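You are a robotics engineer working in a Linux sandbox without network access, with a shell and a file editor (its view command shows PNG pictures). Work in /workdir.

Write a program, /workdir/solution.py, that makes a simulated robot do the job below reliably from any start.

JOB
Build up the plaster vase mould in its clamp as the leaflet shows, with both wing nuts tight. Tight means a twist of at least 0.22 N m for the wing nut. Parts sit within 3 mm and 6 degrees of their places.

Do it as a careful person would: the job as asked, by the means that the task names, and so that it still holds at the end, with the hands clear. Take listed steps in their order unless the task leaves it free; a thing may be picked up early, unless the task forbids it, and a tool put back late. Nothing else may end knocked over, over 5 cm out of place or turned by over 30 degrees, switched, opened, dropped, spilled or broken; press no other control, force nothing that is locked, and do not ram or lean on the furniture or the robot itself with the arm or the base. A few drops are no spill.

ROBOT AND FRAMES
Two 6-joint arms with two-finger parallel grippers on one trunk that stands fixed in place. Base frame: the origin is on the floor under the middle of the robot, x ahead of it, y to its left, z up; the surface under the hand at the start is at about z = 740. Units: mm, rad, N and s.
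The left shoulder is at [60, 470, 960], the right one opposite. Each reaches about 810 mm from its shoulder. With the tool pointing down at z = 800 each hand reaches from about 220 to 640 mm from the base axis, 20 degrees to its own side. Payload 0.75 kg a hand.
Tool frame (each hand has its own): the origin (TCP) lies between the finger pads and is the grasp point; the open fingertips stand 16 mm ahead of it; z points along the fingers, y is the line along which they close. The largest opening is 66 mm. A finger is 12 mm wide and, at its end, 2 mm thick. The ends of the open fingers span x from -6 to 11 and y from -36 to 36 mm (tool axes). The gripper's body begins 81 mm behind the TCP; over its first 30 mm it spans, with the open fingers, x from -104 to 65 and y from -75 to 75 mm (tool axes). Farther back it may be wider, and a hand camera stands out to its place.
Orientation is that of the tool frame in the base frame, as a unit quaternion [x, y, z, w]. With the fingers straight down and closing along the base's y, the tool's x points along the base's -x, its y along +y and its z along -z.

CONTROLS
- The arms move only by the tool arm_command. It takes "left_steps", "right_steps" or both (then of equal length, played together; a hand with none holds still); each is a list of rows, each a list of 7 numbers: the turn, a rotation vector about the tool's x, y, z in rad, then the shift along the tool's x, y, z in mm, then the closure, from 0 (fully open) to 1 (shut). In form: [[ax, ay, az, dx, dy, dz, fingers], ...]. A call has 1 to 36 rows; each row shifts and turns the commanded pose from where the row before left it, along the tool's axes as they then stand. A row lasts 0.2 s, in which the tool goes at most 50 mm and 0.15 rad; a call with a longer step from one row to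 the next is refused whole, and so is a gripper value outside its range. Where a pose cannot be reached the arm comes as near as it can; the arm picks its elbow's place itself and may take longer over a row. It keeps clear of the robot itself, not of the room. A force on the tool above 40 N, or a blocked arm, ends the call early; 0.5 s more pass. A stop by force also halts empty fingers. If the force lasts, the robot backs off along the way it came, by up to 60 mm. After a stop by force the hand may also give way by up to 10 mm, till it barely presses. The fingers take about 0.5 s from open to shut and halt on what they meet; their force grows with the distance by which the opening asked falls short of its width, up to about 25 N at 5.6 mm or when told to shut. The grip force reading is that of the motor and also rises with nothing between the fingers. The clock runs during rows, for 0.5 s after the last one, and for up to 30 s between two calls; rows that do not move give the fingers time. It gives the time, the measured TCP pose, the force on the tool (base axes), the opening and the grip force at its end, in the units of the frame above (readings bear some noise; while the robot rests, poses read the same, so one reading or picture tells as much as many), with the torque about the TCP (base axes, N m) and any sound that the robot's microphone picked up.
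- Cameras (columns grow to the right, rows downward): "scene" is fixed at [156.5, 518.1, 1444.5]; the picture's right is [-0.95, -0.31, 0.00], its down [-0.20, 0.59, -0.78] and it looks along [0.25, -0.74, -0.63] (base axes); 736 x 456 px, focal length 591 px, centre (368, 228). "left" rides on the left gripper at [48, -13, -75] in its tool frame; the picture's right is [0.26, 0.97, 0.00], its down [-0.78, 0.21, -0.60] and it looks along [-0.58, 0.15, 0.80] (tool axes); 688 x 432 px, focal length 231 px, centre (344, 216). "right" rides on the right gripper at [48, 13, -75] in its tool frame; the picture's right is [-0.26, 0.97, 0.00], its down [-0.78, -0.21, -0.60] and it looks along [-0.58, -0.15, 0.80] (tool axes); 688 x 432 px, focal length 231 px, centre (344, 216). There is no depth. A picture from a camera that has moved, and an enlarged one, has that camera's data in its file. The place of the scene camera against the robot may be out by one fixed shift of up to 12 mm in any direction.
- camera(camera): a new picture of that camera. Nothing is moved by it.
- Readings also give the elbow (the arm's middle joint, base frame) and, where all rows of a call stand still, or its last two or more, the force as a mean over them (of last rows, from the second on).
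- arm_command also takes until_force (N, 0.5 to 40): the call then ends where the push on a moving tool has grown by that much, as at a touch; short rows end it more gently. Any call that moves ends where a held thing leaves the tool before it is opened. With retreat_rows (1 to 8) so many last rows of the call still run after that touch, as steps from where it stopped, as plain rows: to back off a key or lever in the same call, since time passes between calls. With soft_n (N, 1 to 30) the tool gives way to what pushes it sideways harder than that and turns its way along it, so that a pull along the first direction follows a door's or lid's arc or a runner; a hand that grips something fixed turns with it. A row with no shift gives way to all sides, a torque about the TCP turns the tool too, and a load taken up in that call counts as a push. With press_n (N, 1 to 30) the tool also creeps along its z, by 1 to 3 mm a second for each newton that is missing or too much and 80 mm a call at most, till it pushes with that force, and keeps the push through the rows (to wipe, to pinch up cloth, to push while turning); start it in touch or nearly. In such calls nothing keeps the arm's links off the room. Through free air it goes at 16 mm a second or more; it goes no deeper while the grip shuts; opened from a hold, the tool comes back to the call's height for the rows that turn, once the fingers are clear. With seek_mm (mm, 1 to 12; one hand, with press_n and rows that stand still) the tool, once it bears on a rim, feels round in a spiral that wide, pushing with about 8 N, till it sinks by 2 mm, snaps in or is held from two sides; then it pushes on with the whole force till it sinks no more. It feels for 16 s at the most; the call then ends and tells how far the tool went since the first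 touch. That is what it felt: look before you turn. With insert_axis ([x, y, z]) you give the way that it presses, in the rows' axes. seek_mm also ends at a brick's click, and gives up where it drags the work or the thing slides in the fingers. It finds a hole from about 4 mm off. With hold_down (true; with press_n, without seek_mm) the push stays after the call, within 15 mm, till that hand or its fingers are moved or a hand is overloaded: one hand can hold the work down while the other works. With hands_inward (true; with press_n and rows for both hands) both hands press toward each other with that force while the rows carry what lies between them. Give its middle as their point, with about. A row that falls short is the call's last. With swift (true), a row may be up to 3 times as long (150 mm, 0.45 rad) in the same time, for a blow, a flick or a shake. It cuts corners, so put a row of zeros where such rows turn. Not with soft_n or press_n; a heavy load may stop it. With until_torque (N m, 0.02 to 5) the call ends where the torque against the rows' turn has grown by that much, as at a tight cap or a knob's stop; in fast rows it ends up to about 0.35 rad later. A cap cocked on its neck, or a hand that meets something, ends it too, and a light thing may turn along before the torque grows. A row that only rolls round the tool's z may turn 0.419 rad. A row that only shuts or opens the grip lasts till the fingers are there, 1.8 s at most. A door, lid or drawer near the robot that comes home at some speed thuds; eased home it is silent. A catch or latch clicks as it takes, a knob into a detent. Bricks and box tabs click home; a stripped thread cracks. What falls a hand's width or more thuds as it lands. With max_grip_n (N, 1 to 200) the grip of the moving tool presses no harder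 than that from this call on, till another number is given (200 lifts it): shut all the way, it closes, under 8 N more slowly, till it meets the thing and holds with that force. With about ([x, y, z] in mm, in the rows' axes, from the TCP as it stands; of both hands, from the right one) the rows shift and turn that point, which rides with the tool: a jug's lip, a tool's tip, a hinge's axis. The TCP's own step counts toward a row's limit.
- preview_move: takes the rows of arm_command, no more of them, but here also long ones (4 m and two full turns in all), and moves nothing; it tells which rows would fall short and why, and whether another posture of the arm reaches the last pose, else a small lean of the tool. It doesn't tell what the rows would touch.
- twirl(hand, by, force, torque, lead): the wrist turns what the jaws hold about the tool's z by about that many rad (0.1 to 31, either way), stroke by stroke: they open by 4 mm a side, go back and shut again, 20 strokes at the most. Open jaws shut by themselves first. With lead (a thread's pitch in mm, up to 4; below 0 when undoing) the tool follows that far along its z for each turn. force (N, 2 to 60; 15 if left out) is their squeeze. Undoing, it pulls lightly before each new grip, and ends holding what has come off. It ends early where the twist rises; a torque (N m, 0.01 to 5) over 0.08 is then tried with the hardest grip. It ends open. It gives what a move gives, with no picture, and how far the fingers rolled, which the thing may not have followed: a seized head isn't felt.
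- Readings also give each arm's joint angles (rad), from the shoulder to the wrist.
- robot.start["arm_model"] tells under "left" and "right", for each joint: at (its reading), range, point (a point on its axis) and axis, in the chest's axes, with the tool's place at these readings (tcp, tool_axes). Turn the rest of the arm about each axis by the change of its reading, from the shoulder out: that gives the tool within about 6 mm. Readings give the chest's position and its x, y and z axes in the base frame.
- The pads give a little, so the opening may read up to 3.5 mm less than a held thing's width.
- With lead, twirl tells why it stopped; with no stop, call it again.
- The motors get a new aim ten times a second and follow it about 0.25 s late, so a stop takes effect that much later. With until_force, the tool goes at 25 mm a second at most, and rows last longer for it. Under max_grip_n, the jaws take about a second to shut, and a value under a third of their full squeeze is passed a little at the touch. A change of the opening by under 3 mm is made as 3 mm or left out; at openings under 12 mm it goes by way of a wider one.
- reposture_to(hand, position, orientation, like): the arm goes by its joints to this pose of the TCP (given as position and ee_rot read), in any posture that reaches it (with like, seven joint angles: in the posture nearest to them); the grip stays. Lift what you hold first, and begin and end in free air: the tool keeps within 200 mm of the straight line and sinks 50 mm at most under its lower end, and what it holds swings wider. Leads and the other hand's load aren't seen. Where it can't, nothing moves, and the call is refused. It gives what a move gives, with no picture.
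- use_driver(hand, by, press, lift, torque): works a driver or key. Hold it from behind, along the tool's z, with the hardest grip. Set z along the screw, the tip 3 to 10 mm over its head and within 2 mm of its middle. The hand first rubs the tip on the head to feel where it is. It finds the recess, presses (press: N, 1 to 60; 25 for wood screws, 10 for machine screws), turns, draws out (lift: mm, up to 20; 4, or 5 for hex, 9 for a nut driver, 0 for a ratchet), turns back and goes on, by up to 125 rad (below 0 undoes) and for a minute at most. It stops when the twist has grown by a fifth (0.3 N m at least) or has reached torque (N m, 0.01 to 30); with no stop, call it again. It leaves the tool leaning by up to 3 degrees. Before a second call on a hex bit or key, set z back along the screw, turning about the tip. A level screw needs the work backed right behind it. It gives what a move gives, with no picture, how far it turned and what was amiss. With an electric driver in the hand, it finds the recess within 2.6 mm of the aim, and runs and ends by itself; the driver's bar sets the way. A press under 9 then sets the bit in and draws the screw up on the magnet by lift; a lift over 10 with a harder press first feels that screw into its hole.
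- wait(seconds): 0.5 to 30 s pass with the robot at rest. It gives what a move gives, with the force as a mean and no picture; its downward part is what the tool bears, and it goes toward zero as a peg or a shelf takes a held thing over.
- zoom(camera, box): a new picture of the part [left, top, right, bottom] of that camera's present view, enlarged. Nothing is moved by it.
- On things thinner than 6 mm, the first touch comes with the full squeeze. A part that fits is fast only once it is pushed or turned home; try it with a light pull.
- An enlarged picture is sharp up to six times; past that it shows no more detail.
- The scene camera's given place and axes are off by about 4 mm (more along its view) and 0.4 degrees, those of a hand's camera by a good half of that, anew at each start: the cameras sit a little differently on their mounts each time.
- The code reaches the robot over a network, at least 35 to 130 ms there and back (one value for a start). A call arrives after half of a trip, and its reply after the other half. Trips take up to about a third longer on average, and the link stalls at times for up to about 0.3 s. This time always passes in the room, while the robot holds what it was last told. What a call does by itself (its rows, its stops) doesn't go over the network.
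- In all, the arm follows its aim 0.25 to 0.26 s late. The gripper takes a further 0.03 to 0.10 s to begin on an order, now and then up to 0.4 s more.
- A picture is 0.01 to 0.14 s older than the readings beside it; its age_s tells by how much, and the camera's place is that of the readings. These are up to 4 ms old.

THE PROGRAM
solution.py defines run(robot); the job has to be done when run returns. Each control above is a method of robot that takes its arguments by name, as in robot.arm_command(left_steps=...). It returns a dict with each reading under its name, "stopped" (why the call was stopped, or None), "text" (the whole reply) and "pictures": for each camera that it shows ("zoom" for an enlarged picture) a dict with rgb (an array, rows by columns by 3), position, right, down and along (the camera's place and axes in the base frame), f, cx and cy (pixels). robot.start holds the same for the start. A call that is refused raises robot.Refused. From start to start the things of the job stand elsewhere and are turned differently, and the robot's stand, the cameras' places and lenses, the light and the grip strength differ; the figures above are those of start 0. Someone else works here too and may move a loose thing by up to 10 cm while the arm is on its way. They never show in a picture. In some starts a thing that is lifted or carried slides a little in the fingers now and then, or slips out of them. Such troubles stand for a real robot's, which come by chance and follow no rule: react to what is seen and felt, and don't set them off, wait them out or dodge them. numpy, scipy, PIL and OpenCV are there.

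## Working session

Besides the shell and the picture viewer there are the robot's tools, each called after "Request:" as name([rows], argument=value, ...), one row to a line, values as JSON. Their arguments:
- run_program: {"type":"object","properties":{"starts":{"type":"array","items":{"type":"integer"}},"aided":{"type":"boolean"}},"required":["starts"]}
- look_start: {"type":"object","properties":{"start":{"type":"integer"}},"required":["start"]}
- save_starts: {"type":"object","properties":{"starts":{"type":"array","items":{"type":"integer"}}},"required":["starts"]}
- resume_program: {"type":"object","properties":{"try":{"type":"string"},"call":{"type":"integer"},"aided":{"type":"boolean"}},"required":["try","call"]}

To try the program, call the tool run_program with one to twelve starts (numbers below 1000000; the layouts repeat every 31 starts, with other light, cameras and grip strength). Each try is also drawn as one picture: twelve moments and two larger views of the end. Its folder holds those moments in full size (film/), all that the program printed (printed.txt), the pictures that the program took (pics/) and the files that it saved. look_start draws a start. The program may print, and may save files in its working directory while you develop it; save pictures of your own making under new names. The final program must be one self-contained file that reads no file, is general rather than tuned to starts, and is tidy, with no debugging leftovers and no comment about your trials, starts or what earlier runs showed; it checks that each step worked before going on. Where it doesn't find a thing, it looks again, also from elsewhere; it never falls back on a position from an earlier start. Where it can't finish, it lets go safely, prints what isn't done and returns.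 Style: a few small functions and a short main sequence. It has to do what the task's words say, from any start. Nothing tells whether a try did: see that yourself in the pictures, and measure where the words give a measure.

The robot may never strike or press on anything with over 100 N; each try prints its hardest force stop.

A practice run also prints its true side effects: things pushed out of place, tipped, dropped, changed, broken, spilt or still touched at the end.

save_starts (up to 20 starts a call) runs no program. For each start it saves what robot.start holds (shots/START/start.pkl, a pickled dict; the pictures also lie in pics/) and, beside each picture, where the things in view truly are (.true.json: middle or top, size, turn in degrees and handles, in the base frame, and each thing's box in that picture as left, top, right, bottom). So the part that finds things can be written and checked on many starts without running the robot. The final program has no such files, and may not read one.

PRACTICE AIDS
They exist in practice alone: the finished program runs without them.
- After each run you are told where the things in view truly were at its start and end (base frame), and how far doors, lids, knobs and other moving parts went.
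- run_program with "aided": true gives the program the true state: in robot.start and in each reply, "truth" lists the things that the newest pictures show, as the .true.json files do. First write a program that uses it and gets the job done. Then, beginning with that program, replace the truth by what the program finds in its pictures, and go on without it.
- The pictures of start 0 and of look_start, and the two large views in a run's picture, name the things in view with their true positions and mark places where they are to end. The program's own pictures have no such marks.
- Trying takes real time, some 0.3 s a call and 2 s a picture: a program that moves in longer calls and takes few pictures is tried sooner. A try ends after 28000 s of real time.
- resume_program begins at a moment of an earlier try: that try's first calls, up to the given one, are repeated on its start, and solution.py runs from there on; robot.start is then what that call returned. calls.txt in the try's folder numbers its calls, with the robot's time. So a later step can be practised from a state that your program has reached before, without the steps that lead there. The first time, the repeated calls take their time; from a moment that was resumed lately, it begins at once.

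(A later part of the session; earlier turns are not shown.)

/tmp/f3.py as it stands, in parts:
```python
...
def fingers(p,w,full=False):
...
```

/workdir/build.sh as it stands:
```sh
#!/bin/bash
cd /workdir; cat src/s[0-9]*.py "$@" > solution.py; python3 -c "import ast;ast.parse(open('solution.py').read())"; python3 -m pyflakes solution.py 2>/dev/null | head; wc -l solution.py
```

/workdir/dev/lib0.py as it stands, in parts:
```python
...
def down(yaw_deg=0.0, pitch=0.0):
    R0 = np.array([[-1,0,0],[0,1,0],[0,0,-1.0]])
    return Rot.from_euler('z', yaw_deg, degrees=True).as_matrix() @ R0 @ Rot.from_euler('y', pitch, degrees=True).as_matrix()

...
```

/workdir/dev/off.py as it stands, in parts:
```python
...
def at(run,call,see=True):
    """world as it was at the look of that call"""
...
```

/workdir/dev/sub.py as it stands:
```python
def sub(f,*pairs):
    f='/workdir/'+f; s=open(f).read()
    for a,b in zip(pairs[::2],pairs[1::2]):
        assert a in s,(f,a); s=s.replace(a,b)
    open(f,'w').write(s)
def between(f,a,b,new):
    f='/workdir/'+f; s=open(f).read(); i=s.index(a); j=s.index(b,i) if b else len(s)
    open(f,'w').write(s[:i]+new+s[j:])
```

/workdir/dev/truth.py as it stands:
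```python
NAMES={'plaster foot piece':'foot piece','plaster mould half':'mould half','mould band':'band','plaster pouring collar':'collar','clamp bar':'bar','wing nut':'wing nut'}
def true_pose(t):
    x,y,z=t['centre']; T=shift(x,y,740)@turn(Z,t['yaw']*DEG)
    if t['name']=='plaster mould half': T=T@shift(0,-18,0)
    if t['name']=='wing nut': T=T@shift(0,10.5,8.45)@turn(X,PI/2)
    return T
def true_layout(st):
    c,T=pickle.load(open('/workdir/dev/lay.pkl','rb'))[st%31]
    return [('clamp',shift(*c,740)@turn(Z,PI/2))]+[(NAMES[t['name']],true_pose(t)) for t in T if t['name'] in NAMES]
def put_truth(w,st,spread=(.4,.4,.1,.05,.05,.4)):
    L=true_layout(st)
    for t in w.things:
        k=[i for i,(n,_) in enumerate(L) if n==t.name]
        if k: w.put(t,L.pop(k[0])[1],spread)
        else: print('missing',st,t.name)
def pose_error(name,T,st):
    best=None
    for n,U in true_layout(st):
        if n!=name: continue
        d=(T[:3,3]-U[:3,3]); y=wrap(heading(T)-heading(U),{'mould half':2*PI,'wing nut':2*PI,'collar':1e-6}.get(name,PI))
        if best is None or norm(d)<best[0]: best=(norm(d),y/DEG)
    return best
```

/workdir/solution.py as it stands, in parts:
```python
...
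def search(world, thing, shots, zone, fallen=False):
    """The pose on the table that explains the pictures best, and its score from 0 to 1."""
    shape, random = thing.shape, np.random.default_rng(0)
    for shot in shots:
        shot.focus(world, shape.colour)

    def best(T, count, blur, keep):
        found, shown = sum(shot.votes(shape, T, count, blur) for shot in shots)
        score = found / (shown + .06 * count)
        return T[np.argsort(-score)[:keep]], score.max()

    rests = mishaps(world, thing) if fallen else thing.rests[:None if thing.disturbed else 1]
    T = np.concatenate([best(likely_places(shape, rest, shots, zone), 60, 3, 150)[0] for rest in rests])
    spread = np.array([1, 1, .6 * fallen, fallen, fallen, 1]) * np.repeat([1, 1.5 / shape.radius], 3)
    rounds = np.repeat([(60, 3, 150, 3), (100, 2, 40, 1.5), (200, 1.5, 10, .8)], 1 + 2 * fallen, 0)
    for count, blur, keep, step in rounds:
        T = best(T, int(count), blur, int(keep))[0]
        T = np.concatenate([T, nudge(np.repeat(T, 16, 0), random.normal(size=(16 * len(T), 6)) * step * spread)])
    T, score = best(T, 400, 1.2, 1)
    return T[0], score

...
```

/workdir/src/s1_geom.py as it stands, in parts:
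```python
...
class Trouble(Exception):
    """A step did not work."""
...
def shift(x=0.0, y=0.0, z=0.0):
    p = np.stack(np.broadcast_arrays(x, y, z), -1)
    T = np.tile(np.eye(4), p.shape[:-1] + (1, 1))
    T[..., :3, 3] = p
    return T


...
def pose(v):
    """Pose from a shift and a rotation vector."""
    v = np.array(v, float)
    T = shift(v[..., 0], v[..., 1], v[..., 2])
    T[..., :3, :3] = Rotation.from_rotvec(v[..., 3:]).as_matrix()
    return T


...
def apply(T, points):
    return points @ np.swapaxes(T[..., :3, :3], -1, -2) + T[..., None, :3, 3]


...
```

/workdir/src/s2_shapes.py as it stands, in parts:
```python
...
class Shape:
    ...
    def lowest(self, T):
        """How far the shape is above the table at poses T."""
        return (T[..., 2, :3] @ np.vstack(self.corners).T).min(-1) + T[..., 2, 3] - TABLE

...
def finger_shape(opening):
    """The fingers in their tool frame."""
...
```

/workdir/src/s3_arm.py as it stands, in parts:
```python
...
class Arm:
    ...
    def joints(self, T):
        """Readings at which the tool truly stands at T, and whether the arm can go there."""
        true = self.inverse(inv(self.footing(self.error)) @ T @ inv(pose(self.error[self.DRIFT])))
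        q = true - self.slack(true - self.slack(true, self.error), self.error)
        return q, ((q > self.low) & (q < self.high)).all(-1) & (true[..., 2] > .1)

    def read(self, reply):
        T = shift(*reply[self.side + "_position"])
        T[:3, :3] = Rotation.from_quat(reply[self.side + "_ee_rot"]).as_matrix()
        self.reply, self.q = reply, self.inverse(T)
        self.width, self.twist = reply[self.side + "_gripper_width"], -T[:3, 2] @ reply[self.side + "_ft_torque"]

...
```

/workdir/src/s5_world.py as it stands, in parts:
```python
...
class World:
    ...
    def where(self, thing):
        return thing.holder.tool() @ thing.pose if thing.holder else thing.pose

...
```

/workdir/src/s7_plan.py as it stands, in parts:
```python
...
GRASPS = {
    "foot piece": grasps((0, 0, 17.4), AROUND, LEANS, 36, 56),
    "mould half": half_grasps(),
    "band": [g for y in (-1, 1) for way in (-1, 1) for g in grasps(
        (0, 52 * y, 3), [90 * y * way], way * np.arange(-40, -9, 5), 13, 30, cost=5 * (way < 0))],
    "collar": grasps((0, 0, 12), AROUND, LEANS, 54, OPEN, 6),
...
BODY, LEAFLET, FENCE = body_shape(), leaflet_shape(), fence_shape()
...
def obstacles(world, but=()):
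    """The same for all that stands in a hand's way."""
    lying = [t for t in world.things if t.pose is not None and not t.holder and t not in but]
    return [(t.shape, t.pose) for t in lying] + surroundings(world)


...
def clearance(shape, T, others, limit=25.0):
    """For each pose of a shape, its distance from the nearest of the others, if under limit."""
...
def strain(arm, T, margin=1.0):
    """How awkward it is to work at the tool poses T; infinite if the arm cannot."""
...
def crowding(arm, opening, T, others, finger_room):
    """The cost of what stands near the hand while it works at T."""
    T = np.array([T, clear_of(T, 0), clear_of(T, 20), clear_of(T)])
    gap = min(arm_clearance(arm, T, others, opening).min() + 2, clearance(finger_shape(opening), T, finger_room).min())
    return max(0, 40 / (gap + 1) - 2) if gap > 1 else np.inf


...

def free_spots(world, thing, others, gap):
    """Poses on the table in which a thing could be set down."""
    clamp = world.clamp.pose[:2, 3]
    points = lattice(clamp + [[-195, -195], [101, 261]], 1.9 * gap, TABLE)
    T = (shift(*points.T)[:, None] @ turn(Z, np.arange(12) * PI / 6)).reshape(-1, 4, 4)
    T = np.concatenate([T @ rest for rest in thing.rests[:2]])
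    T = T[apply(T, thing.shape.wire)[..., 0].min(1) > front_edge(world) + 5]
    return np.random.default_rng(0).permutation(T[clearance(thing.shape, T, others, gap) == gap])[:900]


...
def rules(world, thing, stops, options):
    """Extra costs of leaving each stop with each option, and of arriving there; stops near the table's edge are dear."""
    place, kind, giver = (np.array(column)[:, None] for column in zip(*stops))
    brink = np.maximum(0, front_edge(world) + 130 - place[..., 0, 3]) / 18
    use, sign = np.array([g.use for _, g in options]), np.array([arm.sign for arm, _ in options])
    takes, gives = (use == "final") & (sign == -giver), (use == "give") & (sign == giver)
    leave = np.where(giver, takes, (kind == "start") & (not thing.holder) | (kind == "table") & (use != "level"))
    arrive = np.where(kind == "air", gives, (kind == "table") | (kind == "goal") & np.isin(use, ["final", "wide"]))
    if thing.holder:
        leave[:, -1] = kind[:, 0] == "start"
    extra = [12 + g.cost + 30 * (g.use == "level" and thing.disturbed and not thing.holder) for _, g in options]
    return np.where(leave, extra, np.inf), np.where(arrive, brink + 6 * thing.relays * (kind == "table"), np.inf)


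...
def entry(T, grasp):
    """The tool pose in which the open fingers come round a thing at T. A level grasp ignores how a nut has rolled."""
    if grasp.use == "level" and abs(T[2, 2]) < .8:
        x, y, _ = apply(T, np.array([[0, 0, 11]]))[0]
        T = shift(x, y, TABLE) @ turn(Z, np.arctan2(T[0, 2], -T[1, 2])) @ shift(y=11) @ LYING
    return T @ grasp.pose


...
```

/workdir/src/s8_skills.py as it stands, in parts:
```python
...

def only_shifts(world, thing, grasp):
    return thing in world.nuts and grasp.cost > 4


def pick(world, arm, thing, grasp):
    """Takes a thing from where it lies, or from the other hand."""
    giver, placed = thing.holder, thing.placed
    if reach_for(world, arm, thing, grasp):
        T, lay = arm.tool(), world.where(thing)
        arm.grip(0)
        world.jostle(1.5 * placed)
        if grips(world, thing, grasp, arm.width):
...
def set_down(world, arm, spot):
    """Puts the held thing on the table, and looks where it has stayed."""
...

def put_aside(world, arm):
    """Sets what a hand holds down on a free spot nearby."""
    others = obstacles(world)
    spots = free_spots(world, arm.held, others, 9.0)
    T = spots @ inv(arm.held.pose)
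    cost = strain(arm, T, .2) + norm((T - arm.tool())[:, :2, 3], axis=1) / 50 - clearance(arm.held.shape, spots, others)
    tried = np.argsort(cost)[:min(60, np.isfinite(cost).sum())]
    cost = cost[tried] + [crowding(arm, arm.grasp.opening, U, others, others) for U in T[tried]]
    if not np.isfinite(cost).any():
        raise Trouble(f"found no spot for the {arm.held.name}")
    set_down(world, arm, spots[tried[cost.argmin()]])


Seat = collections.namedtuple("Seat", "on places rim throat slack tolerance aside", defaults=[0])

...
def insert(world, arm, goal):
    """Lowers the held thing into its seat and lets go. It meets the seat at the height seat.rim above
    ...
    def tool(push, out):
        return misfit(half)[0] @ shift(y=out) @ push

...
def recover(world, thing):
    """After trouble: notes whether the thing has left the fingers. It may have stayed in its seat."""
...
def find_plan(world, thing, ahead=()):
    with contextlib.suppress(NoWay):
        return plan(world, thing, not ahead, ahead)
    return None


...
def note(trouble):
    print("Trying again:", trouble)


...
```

```bash
cd /workdir && cat src/s9*.py; cat dev/x8.py; cat dev/off.py
```

```text
# ------------------------------------------------------------------- job

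def assign_seats(world):
    """Where the parts go, as the leaflet shows. Each follows a share of the offset of those that it stands on."""
    def on(things=(), share=0):
        def base():
            offsets = [(inv(world.clamp.pose) @ t.pose)[:2, 3] for t in things if t.placed and t.pose is not None]
            return world.clamp.pose @ shift(*np.mean(offsets or [[0, 0]], 0) * share)
        return base

    def places(z, count, x=0, first=0):
        return shift(x, 0, z) @ turn(Z, first + np.arange(count) * 2 * PI / count)

    clamp, foot = on(), on([world.foot], [.8, .3])
    world.halves.sort(key=lambda half: -half.pose[0, 3])
    world.nuts.sort(key=lambda nut: nut.pose[1, 3])
    world.foot.seat = Seat(clamp, places(18, 2), 8, 6, .8, 1.6)
    world.halves[0].seat = Seat(foot, places(36, 1, first=PI), 10, 4, .8, 2, 2)
    world.halves[1].seat = Seat(foot, places(36, 1), 10, 4, .8, 2, 4)
    world.band.seat = Seat(on(world.halves, 1), places(80.5, 2), 36, 36, .8, 2.5)
    world.collar.seat = Seat(on(world.halves, .4), places(108.5, 24), 8, 8, .7, 2)
    world.bar.seat = Seat(clamp, places(138.5, 2), 24, 24, .5, 2.5)
    for nut, x in zip(world.nuts, (-ROD_X, ROD_X)):
        nut.seat = Seat(clamp, places(159, 24, x), 3, 3, .5, 3)


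def fetch_forward(world):
    """Moves the later parts out from behind the clamp while the hands can still get at them."""
    stack = [world.foot, *world.halves, world.band, world.collar, world.bar]
    for k, thing in enumerate([*stack[3:], *world.nuts], 3):
        search_for_lost(world)
        ahead = [(t.shape, world.clamp.pose @ t.seat.places[0]) for t in stack[:k]]
        x, y = thing.pose[:2, 3] - world.clamp.pose[:2, 3]
        if x > 50 and abs(y) < 190 and not thing.relays and find_plan(world, thing, ahead):
            with contextlib.suppress(Trouble):
                bring(world, thing, ahead)
            if thing.holder:
                put_aside(world, thing.holder)


def close_mould(world):
    """Sets in the far half, slides the near one against it, and sees that neither has shifted the other."""
    search_for_lost(world)
    if not find_plan(world, world.halves[0]):
        world.halves.reverse()
        world.halves[0].seat, world.halves[1].seat = world.halves[1].seat, world.halves[0].seat
    for k, half in enumerate(world.halves * 3):
        if not bring(world, half) and k > 1:
            return


def fasten(world, nut, torque):
    for _ in range(3):
        bring(world, nut)
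        if screw(world, nut, torque):
            return
    raise Trouble("a wing nut does not get tight")


def build(world):
    find_clamp(world)
    search_for_lost(world)
    assign_seats(world)
    fetch_forward(world)
    bring(world, world.foot)
    fetch_forward(world)
    close_mould(world)
    for thing in world.band, world.collar, world.bar:
        bring(world, thing)
    fasten(world, world.nuts[0], SNUG)
    fasten(world, world.nuts[1], TIGHT)
    fasten(world, world.nuts[0], TIGHT)


def withdraw(world, arm):
    """Puts down what the hand still holds, and takes the hand clear of the work."""
    for _ in range(3):
        with contextlib.suppress(Trouble):
            if arm.held:
                put_aside(world, arm)
    with contextlib.suppress(Trouble):
        if arm.held:
            arm.move(shift(z=-arm.held.shape.lowest(world.where(arm.held))) @ arm.tool(), until_force=8)
            let_go(arm, arm.width + 12)
        park(world, arm)


def run(robot):
    world = World(robot)
    try:
        build(world)
        print("The mould is built up in its clamp and both wing nuts are tight.")
    except Exception as trouble:
        missing = ", ".join(thing.name for thing in world.things[1:] if not thing.placed) or "nothing"
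        print(f"Not finished: {trouble}. Not in place: {missing}. The wing nuts are not both tight.")
    for arm in world.arms:
        withdraw(world, arm)
def build(w):
    Dbg.world = w
    find_clamp(w); search_for_lost(w); assign_seats(w)
    rnd = np.random.default_rng(1); res = []
    for n in range(12):
        search_for_lost(w)
        t = w.nuts[n % 2]; cost = (24, 17, 19, 24, 12, 24)[n % 6]; others = obstacles(w, [t])
        G = [g for g in GRASPS[t.name] if round(g.cost) == cost]; G = [G[i] for i in rnd.permutation(len(G))]
        def good(a, g):
            T = entry(t.pose, g); f = finger_shape(g.opening)
            return strain(a, T[None])[0] < 8 and f.lowest(T) > .3 and clearance(f, T[None], [(t.shape, t.pose)])[0] > -1 and crowding(a, g.opening, T, others, others) < 10
        o = next(((a, g) for g in G for a in w.arms if good(a, g)), None)
        if o is None: res.append((cost, 'none')); continue
        try:
            pick(w, o[0], t, o[1]); wd = o[0].width; put_aside(w, o[0]); res.append((cost, 'ok %.0f' % wd))
        except Trouble as e:
            recover(w, t); res.append((cost, str(e)[:30])); note(e)
            if t.holder: put_aside(w, t.holder)
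        log('RESULT', res[-1])
    print(res)
import pickle,sys,time,glob,os
from PIL import Image
for f in sorted(glob.glob('/workdir/src/s[0-9]*.py')): exec(compile(open(f).read(),f,'exec'))
exec(open('/workdir/dev/truth.py').read())
np.set_printoptions(precision=2,suppress=True,linewidth=200)
class Rb:
    def __init__(s,start): s.start=start
def overlay(w,arm,pic,scale=1,extra=()):
    v=View(pic); im=cv2.resize(np.asarray(pic['rgb']),None,fx=scale,fy=scale,interpolation=cv2.INTER_CUBIC)
    for t in [*w.things,w.fingers]:
        if t.pose is None: continue
        M=w.relative(arm,t)[0]; i=visible(v,t.shape,M,w.blockers(arm,t))
        for u in (v.project(apply(M,t.shape.points[i]))+.5)*scale-.5: cv2.circle(im,(int(u[0]*8),int(u[1]*8)),4,(255,0,0),-1,cv2.LINE_AA,3)
    return im
def grid(ims,out,cols=2):
    ims=list(ims)+[ims[0]*0]*(-len(ims)%cols)
    Image.fromarray(np.vstack([np.hstack(ims[i:i+cols]) for i in range(0,len(ims),cols)])).save(out)
exec(open('/workdir/dev/harness.py').read().split('_look = look')[0].split('def overlay')[0])
exec('def snapshot'+open('/workdir/dev/harness.py').read().split('def snapshot')[1].split('def traced')[0])
import json
START=pickle.load(open('/workdir/runs/009_start1/log.pkl','rb'))['start']
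def load_pic(path):
    j=json.load(open(path[:-4]+'.json')); j['rgb']=np.array(Image.open(path).convert('RGB')); return j
def at(run,call,see=True):
    """world as it was at the look of that call"""
    w=World(Rb(START)); restore(w,pickle.load(open(f'/workdir/runs/{run}/ov/{call:03d}.pkl','rb')))
    f=f'/workdir/runs/{run}/ov/{call:03d}'
    if os.path.exists(f+'.pic'):
        side,pic,w.truth=pickle.load(open(f+'.pic','rb')); pic['rgb']=cv2.imdecode(pic['rgb'],1); arm=w.arms[side=='left']
    else:
        l=[l for l in open(f'/workdir/runs/{run}/log.txt') if l.startswith('%3d look'%call)][0]; arm=w.arms[l.split()[2]=='l']
        pic=load_pic(f'/workdir/runs/{run}/pics/000_{arm.side}.png'); pic['rgb']=np.array(Image.open(f+'.jpg'))
    arm.view=View(pic); w.moved(arm)
    if see: w.see(arm)
    return w,arm,pic
```

```bash
cd /workdir && export OMP_NUM_THREADS=1 OPENBLAS_NUM_THREADS=1 && ls runs/038_start95/ov | tail -5; grep -n "RESULT\|no spot" -B6 runs/038_start95/log.txt | tail -40; cat > /tmp/t1.py <<'EOF'
exec(open('/workdir/dev/off.py').read())
for run,call in (('038_start95',156),('038_start99',65)):
    calls=sorted(int(os.path.basename(f)[:3]) for f in glob.glob(f'/workdir/runs/{run}/ov/*.pkl'))
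    c=max(k for k in calls if k<=call)
    w,arm,pic=at(run,c)
    arm=[a for a in w.arms if a.held][0]
    print(run,c,arm.side,arm.held.name,arm.grasp[1:],arm.held.pose.round(2), w.where(arm.held).round(2))
    others=obstacles(w); spots=free_spots(w,arm.held,others,9.0)
    T=spots@inv(arm.held.pose); s=strain(arm,T,.2)
    print(len(spots),np.isfinite(s).sum(), BODY.lowest(T).max(), T[:,2,2].min(), len(arm.held.rests))
    print(arm.tool().round(2), BODY.lowest(arm.tool()[None]))
    print([round(crowding(arm,arm.grasp.opening,U,others,others),1) for U in T[np.isfinite(s)][:30]])
    print(find_plan(w,arm.held) is not None)
EOF
python3 /tmp/t1.py
```

```text
150.pic
150.pkl
152.jpg
152.pic
152.pkl
204-129   grip 22.4 -> 22.4 0.4N [ 425.  -229.4  767.7]
205-130   move  miss [ 1.3  0.1  3.   0.1 -0.7  0.1] F [-0.5 -1.2 -3.7]
206-131 look r wi!41 fo96 ba99 cl100 dtool [-0.4 -0.6  0.9 -0.1  0.2  0.1] 
207-131   search wing nut 0.56 
208-131   locate wing nut True [-202.2   21.2   13.1   57.9 -130.1  -68.6]
209:131 RESULT (24, 'ok 10')
--
230-144   sink 8.6 [-194.3   -5.     6.    29.4 -109.2 -111.2] F [-4.8 -2.9  1.8]
231-145   grip 24.4 -> 23.6 0.1N [ 428.3 -241.3  762.7]
232-146   move  miss [ 0.3 -1.1  0.2  0.1 -0.2  0.4] F [ 9.6  6.5 -2.4]
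233-147 look r wi61 fo96 ba83 cl94 ba90 dtool [-1.5 -1.1 -0.7  0.   0.1 -0.2] 
234-147   search wing nut 0.53 
235-147   locate wing nut True [-209.9    1.2    8.3   70.3  -87.1 -106.3]
236:147 RESULT (19, 'ok 12')
--
244-154   move  miss [-0.1  0.2 -1.  -0.1 -0.2  0.3] F [-4.4 -4.3  3.9]
245-155   grip 0 -> 13.6 25.4N [ 428.  -249.   760.5]
246-156   move  miss [ 0.2  0.9  1.8  0.1 -0.   0.3] F [ 4.   5.4 -5.4]
247-156   check_hold 0 [-209.7   -0.5   36.2   67.9  -88.1 -104.2]
248-156   pick in hand vs plan [ -0.2  -1.9  -0.1  -0.1   0.2 -18.1]
249-156 PUT_ASIDE  t710
250:156 TROUBLE found no spot for the wing nut
--
253-  File "solution.py", line 2092, in build
254-    pick(w, o[0], t, o[1]); wd = o[0].width; put_aside(w, o[0]); res.append((cost, 'ok %.0f' % wd))
255-                                             ~~~~~~~~~^^^^^^^^^
256-  File "solution.py", line 2045, in g
257-    r = f(*a, **k); s = after(r, *a, **k)
258-  File "solution.py", line 1552, in put_aside
259:    raise Trouble(f"found no spot for the {arm.held.name}")
260:<run_path>.Trouble: found no spot for the wing nut
--
268-  File "solution.py", line 2095, in build
269-    if t.holder: put_aside(w, t.holder)
270-                 ~~~~~~~~~^^^^^^^^^^^^^
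271-  File "solution.py", line 2045, in g
272-    r = f(*a, **k); s = after(r, *a, **k)
273-  File "solution.py", line 1552, in put_aside
274:    raise Trouble(f"found no spot for the {arm.held.name}")
275:<run_path>.Trouble: found no spot for the wing nutTraceback (most recent call last):
  File "/tmp/t1.py", line 6, in <module>
    arm=[a for a in w.arms if a.held][0]
        ~~~~~~~~~~~~~~~~~~~~~~~~~~~~~^^^
IndexError: list index out of range
```

```bash
cd /workdir && export OMP_NUM_THREADS=1 OPENBLAS_NUM_THREADS=1 && ls runs/038_start95/ runs/038_start99 | head -50; cat dev/harness.py | head -120
```

```text
runs/038_start95/:
calls.txt
film
film.png
log.txt
ov
pics
printed.txt
solution.py

runs/038_start99:
calls.txt
film
film.png
log.txt
ov
pics
printed.txt
solution.py

# ======================= development harness =======================
import pickle, time, os, sys, traceback
np.set_printoptions(precision=1, suppress=True, linewidth=220)
class Dbg: calls = 0; pics = 0; t0 = time.time(); f = None; truth = None; world = None
def log(*a):
    if Dbg.f is None: Dbg.f = open('log.txt', 'w')
    print('%3d' % Dbg.calls, *a, file=Dbg.f, flush=True)
class Spy:
    def __init__(s, robot): s.r = robot; s.start = robot.start; s.Refused = robot.Refused
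    def __getattr__(s, name):
        f = getattr(s.r, name)
        def g(**k):
            Dbg.calls += 1
            r = f(**k)
            if r.get('pictures'): Dbg.pic = list(r['pictures'].values())[0]
            if r.get('truth'): Dbg.truth = r['truth']
            if r.get('stopped'): log('STOPPED', name, r['stopped'])
            for l in r['text'].split('\n'):
                if 'sound' in l or 'heard' in l or 'short' in l or name in ('twirl',) and not l.startswith(('left', 'right', 'chest', 'clock')): log('TEXT', l[:200])
            return r
        return g
def fmt(v): return np.array2string(np.r_[v[:3], np.array(v[3:]) / DEG], separator=' ')
def overlay(w, arm, scale=1):
    v = arm.view; im = cv2.resize(np.uint8((v.rgb - 4).clip(0, 255)), None, fx=scale, fy=scale)
    for t in w.things:
        if t.pose is None: continue
        M = w.relative(arm, t)[0]; i = visible(v, t.shape, M, w.blockers(arm, t))
        for u in (v.project(apply(M, t.shape.points[i])) + .5) * scale - .5: cv2.circle(im, (int(u[0] * 8), int(u[1] * 8)), 4, (255, 0, 0), -1, cv2.LINE_AA, 3)
    return im
_look = look
def look(world, arm, anew=None):
    before = arm.tool(); hb = arm.held.pose.copy() if arm.held else None
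    state = pickle.dumps(snapshot(world))
    seen = _look(world, arm, anew)
    os.makedirs('ov', exist_ok=True); cv2.imwrite('ov/%03d.jpg' % Dbg.calls, overlay(world, arm)[..., ::-1]); open('ov/%03d.pkl' % Dbg.calls, 'wb').write(state)
    pickle.dump((arm.side, {**Dbg.pic, 'rgb': cv2.imencode('.png', np.asarray(Dbg.pic['rgb']))[1]}, Dbg.truth), open('ov/%03d.pic' % Dbg.calls, 'wb'))
    log('look', arm.side[0] + ' anew' * bool(anew), ' '.join('%s%s%d' % (t.name[:2], '' if s else '!', 100 * t.support) for t, s in seen.items() if s is not None), 'dtool', fmt(arm.offset(before, TIPS)),
        '' if hb is None else 'dheld' + fmt(vector(inv(hb) @ arm.held.pose)))
    return seen
def snapshot(w):
    return dict(arms=[{k: (tuple(v) if k == 'grasp' and v else v if k != 'held' or v is None else w.things.index(v)) for k, v in a.__dict__.items() if k not in ('robot', 'view', 'reply')} for a in w.arms],
                things=[{k: (v if k != 'holder' or v is None else w.arms.index(v)) for k, v in t.__dict__.items() if k not in ('shape', 'rests', 'seat')} for t in w.things],
                cov=w.covariance, last=[w.last[a] for a in w.arms], leaflet=w.leaflet, calls=Dbg.calls, order=[w.things.index(t) for t in w.halves + w.nuts])
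def restore(w, s):
    for a, d in zip(w.arms, s['arms']):
        a.__dict__.update(d); a.grasp = a.grasp and Grasp(*a.grasp[:3], *a.grasp[-2:]); a.held = None if d['held'] is None else w.things[d['held']]
    for t, d in zip(w.things, s['things']):
        t.__dict__.update(d); t.holder = None if d['holder'] is None else w.arms[d['holder']]
    w.covariance, w.leaflet, Dbg.calls = s['cov'], s.get('leaflet', shift(s.get('back', 0), -55)), s['calls']; w.last = dict(zip(w.arms, s['last']))
    order = s.get('order')
    if not order:
        far = lambda t: t.placed and not t.holder and t.pose is not None and t.pose[0, 3] - w.clamp.pose[0, 3] + 20 * t.pose[0, 1]
        order = sorted([4, 5], key=lambda i: -(far(w.things[i]) or 0)) + sorted([7, 8], key=lambda i: w.things[i].placed and w.things[i].pose[1, 3] - w.clamp.pose[1, 3])
    keep = [t.pose for t in w.things]
    for k, i in enumerate(order): w.things[i].pose = shift(-k, k)
    assign_seats(w)
    for t, p in zip(w.things, keep): t.pose = p
def traced(name, show=lambda *a, **k: '', after=lambda r, *a, **k: None, owner=None):
    f = getattr(owner, name) if owner else globals()[name]
    def g(*a, **k):
        s = show(*a, **k)
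        if s is not None: log(name.upper(), s, 't%d' % (time.time() - Dbg.t0))
        r = f(*a, **k); s = after(r, *a, **k)
        if s is not None: log(' ', name, s)
        return r
    if owner: setattr(owner, name, g)
    else: globals()[name] = g
def rel(w, t): return fmt(np.r_[(inv(w.clamp.pose) @ w.where(t))[:3, 3], vector(inv(w.clamp.pose) @ w.where(t))[3:]])
acos = lambda v: np.arccos(np.clip(v, -1, 1))
none = lambda *a, **k: None
traced('pick', lambda w, a, t, g, **k: '%s %s w%g lean %d tw %s at %s' % (a.side, t.name, g.width, acos(-entry(w.where(t), g)[2, 2]) / DEG, g.use, rel(w, t)), lambda r, w, a, t, g, **k: 'in hand vs plan ' + fmt(vector(g.pose @ t.pose)))
traced('set_down'); traced('insert'); traced('put_aside'); traced('make_room'); traced('survey'); traced('find_clamp')
traced('travel', none, lambda r, w, a, T: fmt(a.offset(T, TIPS)))
traced('locate', none, lambda r, w, t, *s: '%s %s %s' % (t.name, r, rel(w, t) if r else ''))
traced('search', none, lambda r, w, t, *a, **k: '%s %.2f %s' % (t.name, r[1], k or ''))
traced('push_home', none, lambda r, w, h, g: '%s %.1f' % (r, g)); traced('draw_home'); traced('find_leaflet', none, lambda r, w, s: fmt(vector(w.leaflet)))
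traced('leave_in_place', lambda w, a, *_, **k: rel(w, a.held) + str(a.tool()[:3, 3]), lambda r, w, a, *_, **k: ' '.join(t.name[:2] + rel(w, t) for t in w.things[1:] if t.pose is not None and norm((t.pose - w.clamp.pose)[:2, 3]) < 90))
traced('move', none, lambda r, a, *P, **k: '%s miss %s F %s' % ('touch' if k.get('touching') else '', fmt(a.offset(P[-1], a.held.pose[:3, 3] if a.held else TIPS)), np.array(a.reply[a.side + '_force'])), Arm)
traced('trim', none, lambda r, a, T, p, *_: '%s %s' % (r, fmt(a.offset(T, p))), Arm)
traced('grip', none, lambda r, a, o, *_, **k: '%g -> %.1f %.1fN %s' % (o, a.width, a.reply[a.side + '_finger_force'], a.tool()[:3, 3]), Arm)
traced('roll', none, lambda r, a, by, **k: '%.2f -> %.2f aim %.2f twist %.2f F %s' % (by, a.q[5], a.aim[5], a.twist, np.array(a.reply[a.side + '_force'])), Arm)
traced('plan', none, lambda r, w, t, *a: '%s %s %s w%g lean %d t%d' % (r[0].side, r[3], r[1].use, r[1].width, acos(-(r[2] @ r[1].pose)[2, 2]) / DEG, time.time() - Dbg.t0))
traced('sits', none, lambda r, w, t, *a: '%s %s %s' % (t.name, r, misfit(t)[1]))
traced('inspect', none, lambda r, w, t, *y: '%s %s %s s%.2f' % (t.name, rel(w, t), misfit(t)[1], t.support)); traced('carry'); traced('draw_out')
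traced('sink', none, lambda r, a, d: '%.1f %s F %s' % (d, rel(Dbg.world, a.held), np.array(a.reply[a.side + '_force'])), Arm)
traced('check_hold', none, lambda r, w, a, *_: '%s %s' % (r and round(r, 1), rel(w, a.held)))
traced('start_thread', after=lambda r, w, a: '%s %s' % (r, rel(w, a.held)))
traced('follow', none, lambda r, a, P, **k: None if not k.get('touching') or len(P) > 12 or not a.held or a.held.name != 'wing nut' else '%s F %s' % (rel(Dbg.world, a.held), np.array(a.reply[a.side + '_force'])), Arm)
traced('fork_post', none, lambda r, w, n: '%s %d' % (r[0].side, acos(r[1][2, 2]) / DEG))
traced('fork_pose', none, lambda r, w, a, n, t: rel(w, n))
traced('screw', lambda w, *a: save(w) or ''); traced('bring', lambda w, t, *a: save(w) or t.name)
def note(t): log('TROUBLE', t)
def save(w):
    Dbg.world = w
    pickle.dump(snapshot(w), open('state%03d.pkl' % Dbg.calls, 'wb')); log('SAVED', Dbg.calls)
```

```bash
cd /workdir && export OMP_NUM_THREADS=1 OPENBLAS_NUM_THREADS=1 && cp -r src bak/src_038 && cat > /tmp/e.py <<'EOF'
import sys; sys.path.insert(0,'/workdir/dev')
from sub import *
sub('src/s7_plan.py','''def free_spots(world, thing, others, gap):
    """Poses on the table in which a thing could be set down."""''','''def free_spots(world, thing, others, gap, more_rests=()):
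    """Poses on the table in which a thing could be set down."""''',
'T = np.concatenate([T @ rest for rest in thing.rests[:2]])','T = np.concatenate([T @ rest for rest in (*thing.rests[:2], *more_rests)])',
'''    """Extra costs of leaving each stop with each option, and of arriving there; stops near the table's edge are dear."""''',
'''    """Extra costs of leaving each stop with each option, and of arriving there. The table's edge is shunned."""''')
between('src/s8_skills.py','def put_aside(world, arm):','Seat = collections','''def nearby_spot(world, arm):
    """A free spot that a hand can reach with what it holds. A nut may be put down as it hangs in the fingers."""
    thing, others = arm.held, obstacles(world)
    as_held = shift(*-world.where(thing)[:3, 3]) @ world.where(thing)
    as_held = shift(z=-apply(as_held, thing.shape.wire)[:, 2].min()) @ as_held
    spots = free_spots(world, thing, others, 9.0, [as_held] * (thing in world.nuts))
    T = spots @ inv(thing.pose)
    cost = strain(arm, T, .2) + norm((T - arm.tool())[:, :2, 3], axis=1) / 50 - clearance(thing.shape, spots, others)
    tried = np.argsort(cost)[:min(60, np.isfinite(cost).sum())]
    cost = cost[tried] + [crowding(arm, arm.grasp.opening, U, others, others) for U in T[tried]]
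    if not np.isfinite(cost).any():
        raise Trouble(f"found no spot for the {thing.name}")
    return spots[tried[cost.argmin()]]


def put_aside(world, thing):
    """Sets a thing down nearby, if a hand holds it."""
    for _ in range(4):
        try:
            if thing.holder:
                set_down(world, thing.holder, nearby_spot(world, thing.holder))
        except Trouble as trouble:
            note(trouble)
            recover(world, thing)
    if thing.holder:
        raise Trouble(f"the {thing.name} cannot be put down")


''')
sub('src/s8_skills.py','put_aside(world, thing.holder)','put_aside(world, thing)')
sub('src/s9_main.py','''            if thing.holder:
                put_aside(world, thing.holder)
''','''            put_aside(world, thing)
''','''    for _ in range(3):
        with contextlib.suppress(Trouble):
            if arm.held:
                put_aside(world, arm)
''','''    with contextlib.suppress(Trouble):
        if arm.held:
            put_aside(world, arm.held)
''')
EOF
python3 /tmp/e.py; cat dev/sub.py; grep -n "put_aside" src/*.py; awk 'length>120' src/*.py; sed -i 's/put_aside(w, o\[0\])/put_aside(w, t)/; s/if t.holder: put_aside(w, t.holder)/put_aside(w, t)/' dev/x8.py
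cat > /tmp/t1.py <<'EOF'
exec(open('/workdir/dev/off.py').read())
rnd=np.random.default_rng(0)
for run,call in (('038_start95',152),('038_start99',61)):
    calls=sorted(int(os.path.basename(f)[:3]) for f in glob.glob(f'/workdir/runs/{run}/ov/*.pkl'))
    c=max(k for k in calls if k<=call)
    w,arm,pic=at(run,c)
    t=min(w.nuts,key=lambda n:norm((n.pose-arm.tool())[:3,3])); lay=t.pose.copy(); others=obstacles(w,[t])
    G=[g for g in GRASPS[t.name] if g.cost>=12]; G=[G[i] for i in rnd.permutation(len(G))]
    n=0;res=[]
    for g in G:
        t.holder=None; arm.held=None; t.pose=lay
        T=entry(lay,g); f=finger_shape(g.opening)
        if not(strain(arm,T[None])[0]<30 and f.lowest(T)>.3 and crowding(arm,g.opening,T,others,others)<np.inf): continue
        arm.q=arm.joints(shift(z=30)@T)[0]; arm.held=t; arm.grasp=g; t.holder=arm; t.pose=inv(T)@lay; arm.width=12
        try: nearby_spot(w,arm); a=1
        except Trouble: a=0
        t0=time.time(); res.append((a,find_plan(w,t) is not None,round(time.time()-t0,1)))
        if len(res)>14: break
    print(res)
EOF
python3 /tmp/t1.py
```

```text
def sub(f,*pairs):
    f='/workdir/'+f; s=open(f).read()
    for a,b in zip(pairs[::2],pairs[1::2]):
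        assert a in s,(f,a); s=s.replace(a,b)
    open(f,'w').write(s)
def between(f,a,b,new):
    f='/workdir/'+f; s=open(f).read(); i=s.index(a); j=s.index(b,i) if b else len(s)
    open(f,'w').write(s[:i]+new+s[j:])
src/s8_skills.py:313:def put_aside(world, thing):
src/s8_skills.py:505:        put_aside(world, thing)
src/s9_main.py:38:            put_aside(world, thing)
src/s9_main.py:79:            put_aside(world, arm.held)
[(1, True, 1.6), (1, False, 4.7), (1, False, 5.2), (1, True, 2.0), (1, True, 1.4), (1, False, 6.1), (1, False, 4.5), (1, True, 1.7), (1, True, 1.5), (1, True, 1.4), (1, True, 1.6), (1, True, 1.4), (1, True, 7.3), (1, True, 1.2), (1, True, 1.5)]
[(1, False, 6.2), (1, True, 4.0), (1, True, 3.6), (1, True, 3.6), (1, False, 4.7), (1, True, 3.9), (1, True, 3.5), (1, False, 7.4), (1, True, 3.5), (1, True, 3.7), (1, True, 3.9), (1, True, 4.4), (1, True, 4.3), (1, True, 4.2), (1, False, 7.4)]
```

```bash
cd /workdir && export OMP_NUM_THREADS=1 OPENBLAS_NUM_THREADS=1 && cat > /tmp/e.py <<'EOF'
import sys; sys.path.insert(0,'/workdir/dev')
from sub import *
sub('src/s7_plan.py','''def free_spots(world, thing, others, gap, more_rests=()):
    """Poses on the table in which a thing could be set down."""
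    clamp = world.clamp.pose[:2, 3]
''','''def only_shifts(world, thing, grasp):
    return thing in world.nuts and grasp.cost > 4


def free_spots(world, thing, others, gap):
    """Poses on the table in which a thing could be set down; a nut that is only shifted also as it is held."""
    clamp, rests = world.clamp.pose[:2, 3], list(thing.rests[:2])
    if thing.holder and only_shifts(world, thing, thing.holder.grasp):
        as_held = shift(*-world.where(thing)[:3, 3]) @ world.where(thing)
        rests.append(shift(z=-apply(as_held, thing.shape.wire)[:, 2].min()) @ as_held)
''',
'for rest in (*thing.rests[:2], *more_rests)])','for rest in rests])')
sub('src/s8_skills.py','''    """A free spot that a hand can reach with what it holds. A nut may be put down as it hangs in the fingers."""
    thing, others = arm.held, obstacles(world)
    as_held = shift(*-world.where(thing)[:3, 3]) @ world.where(thing)
    as_held = shift(z=-apply(as_held, thing.shape.wire)[:, 2].min()) @ as_held
    spots = free_spots(world, thing, others, 9.0, [as_held] * (thing in world.nuts))
''','''    """A free spot that a hand can reach with what it holds."""
    thing, others = arm.held, obstacles(world)
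    spots = free_spots(world, thing, others, 9.0)
''','''def only_shifts(world, thing, grasp):
    return thing in world.nuts and grasp.cost > 4


''','')
EOF
python3 /tmp/e.py; python3 /tmp/t1.py; ./build.sh dev/harness.py dev/x1.py; cat dev/x1.py; python3 -m pyflakes solution.py 2>/dev/null | head
```

```text
[(1, True, 2.9), (1, True, 2.5), (1, True, 2.6), (1, True, 2.3), (1, True, 1.9), (1, True, 2.0), (1, True, 1.9), (1, True, 2.7), (1, True, 2.2), (1, True, 2.3), (1, True, 1.8), (1, True, 2.1), (1, True, 2.6), (1, True, 1.7), (1, True, 1.6)]
[(1, True, 4.2), (1, True, 4.9), (1, True, 7.3), (1, True, 7.3), (1, True, 6.6), (1, True, 6.7), (1, True, 7.6), (1, True, 5.1), (1, True, 4.9), (1, True, 4.7), (1, True, 4.9), (1, True, 5.2), (1, True, 5.3), (1, True, 6.3), (1, True, 5.4)]
2104 solution.py
_run = run
def run(robot):
    try:
        _run(Spy(robot)); log('END t%d' % (time.time() - Dbg.t0))
    except Exception:
        log(traceback.format_exc()); print(traceback.format_exc()[-100:])
_build = build
def build(w):
    Dbg.world = w
    try:
        _build(w); log('DONE')
    except Exception:
        log('FAILED', traceback.format_exc()); raise
```

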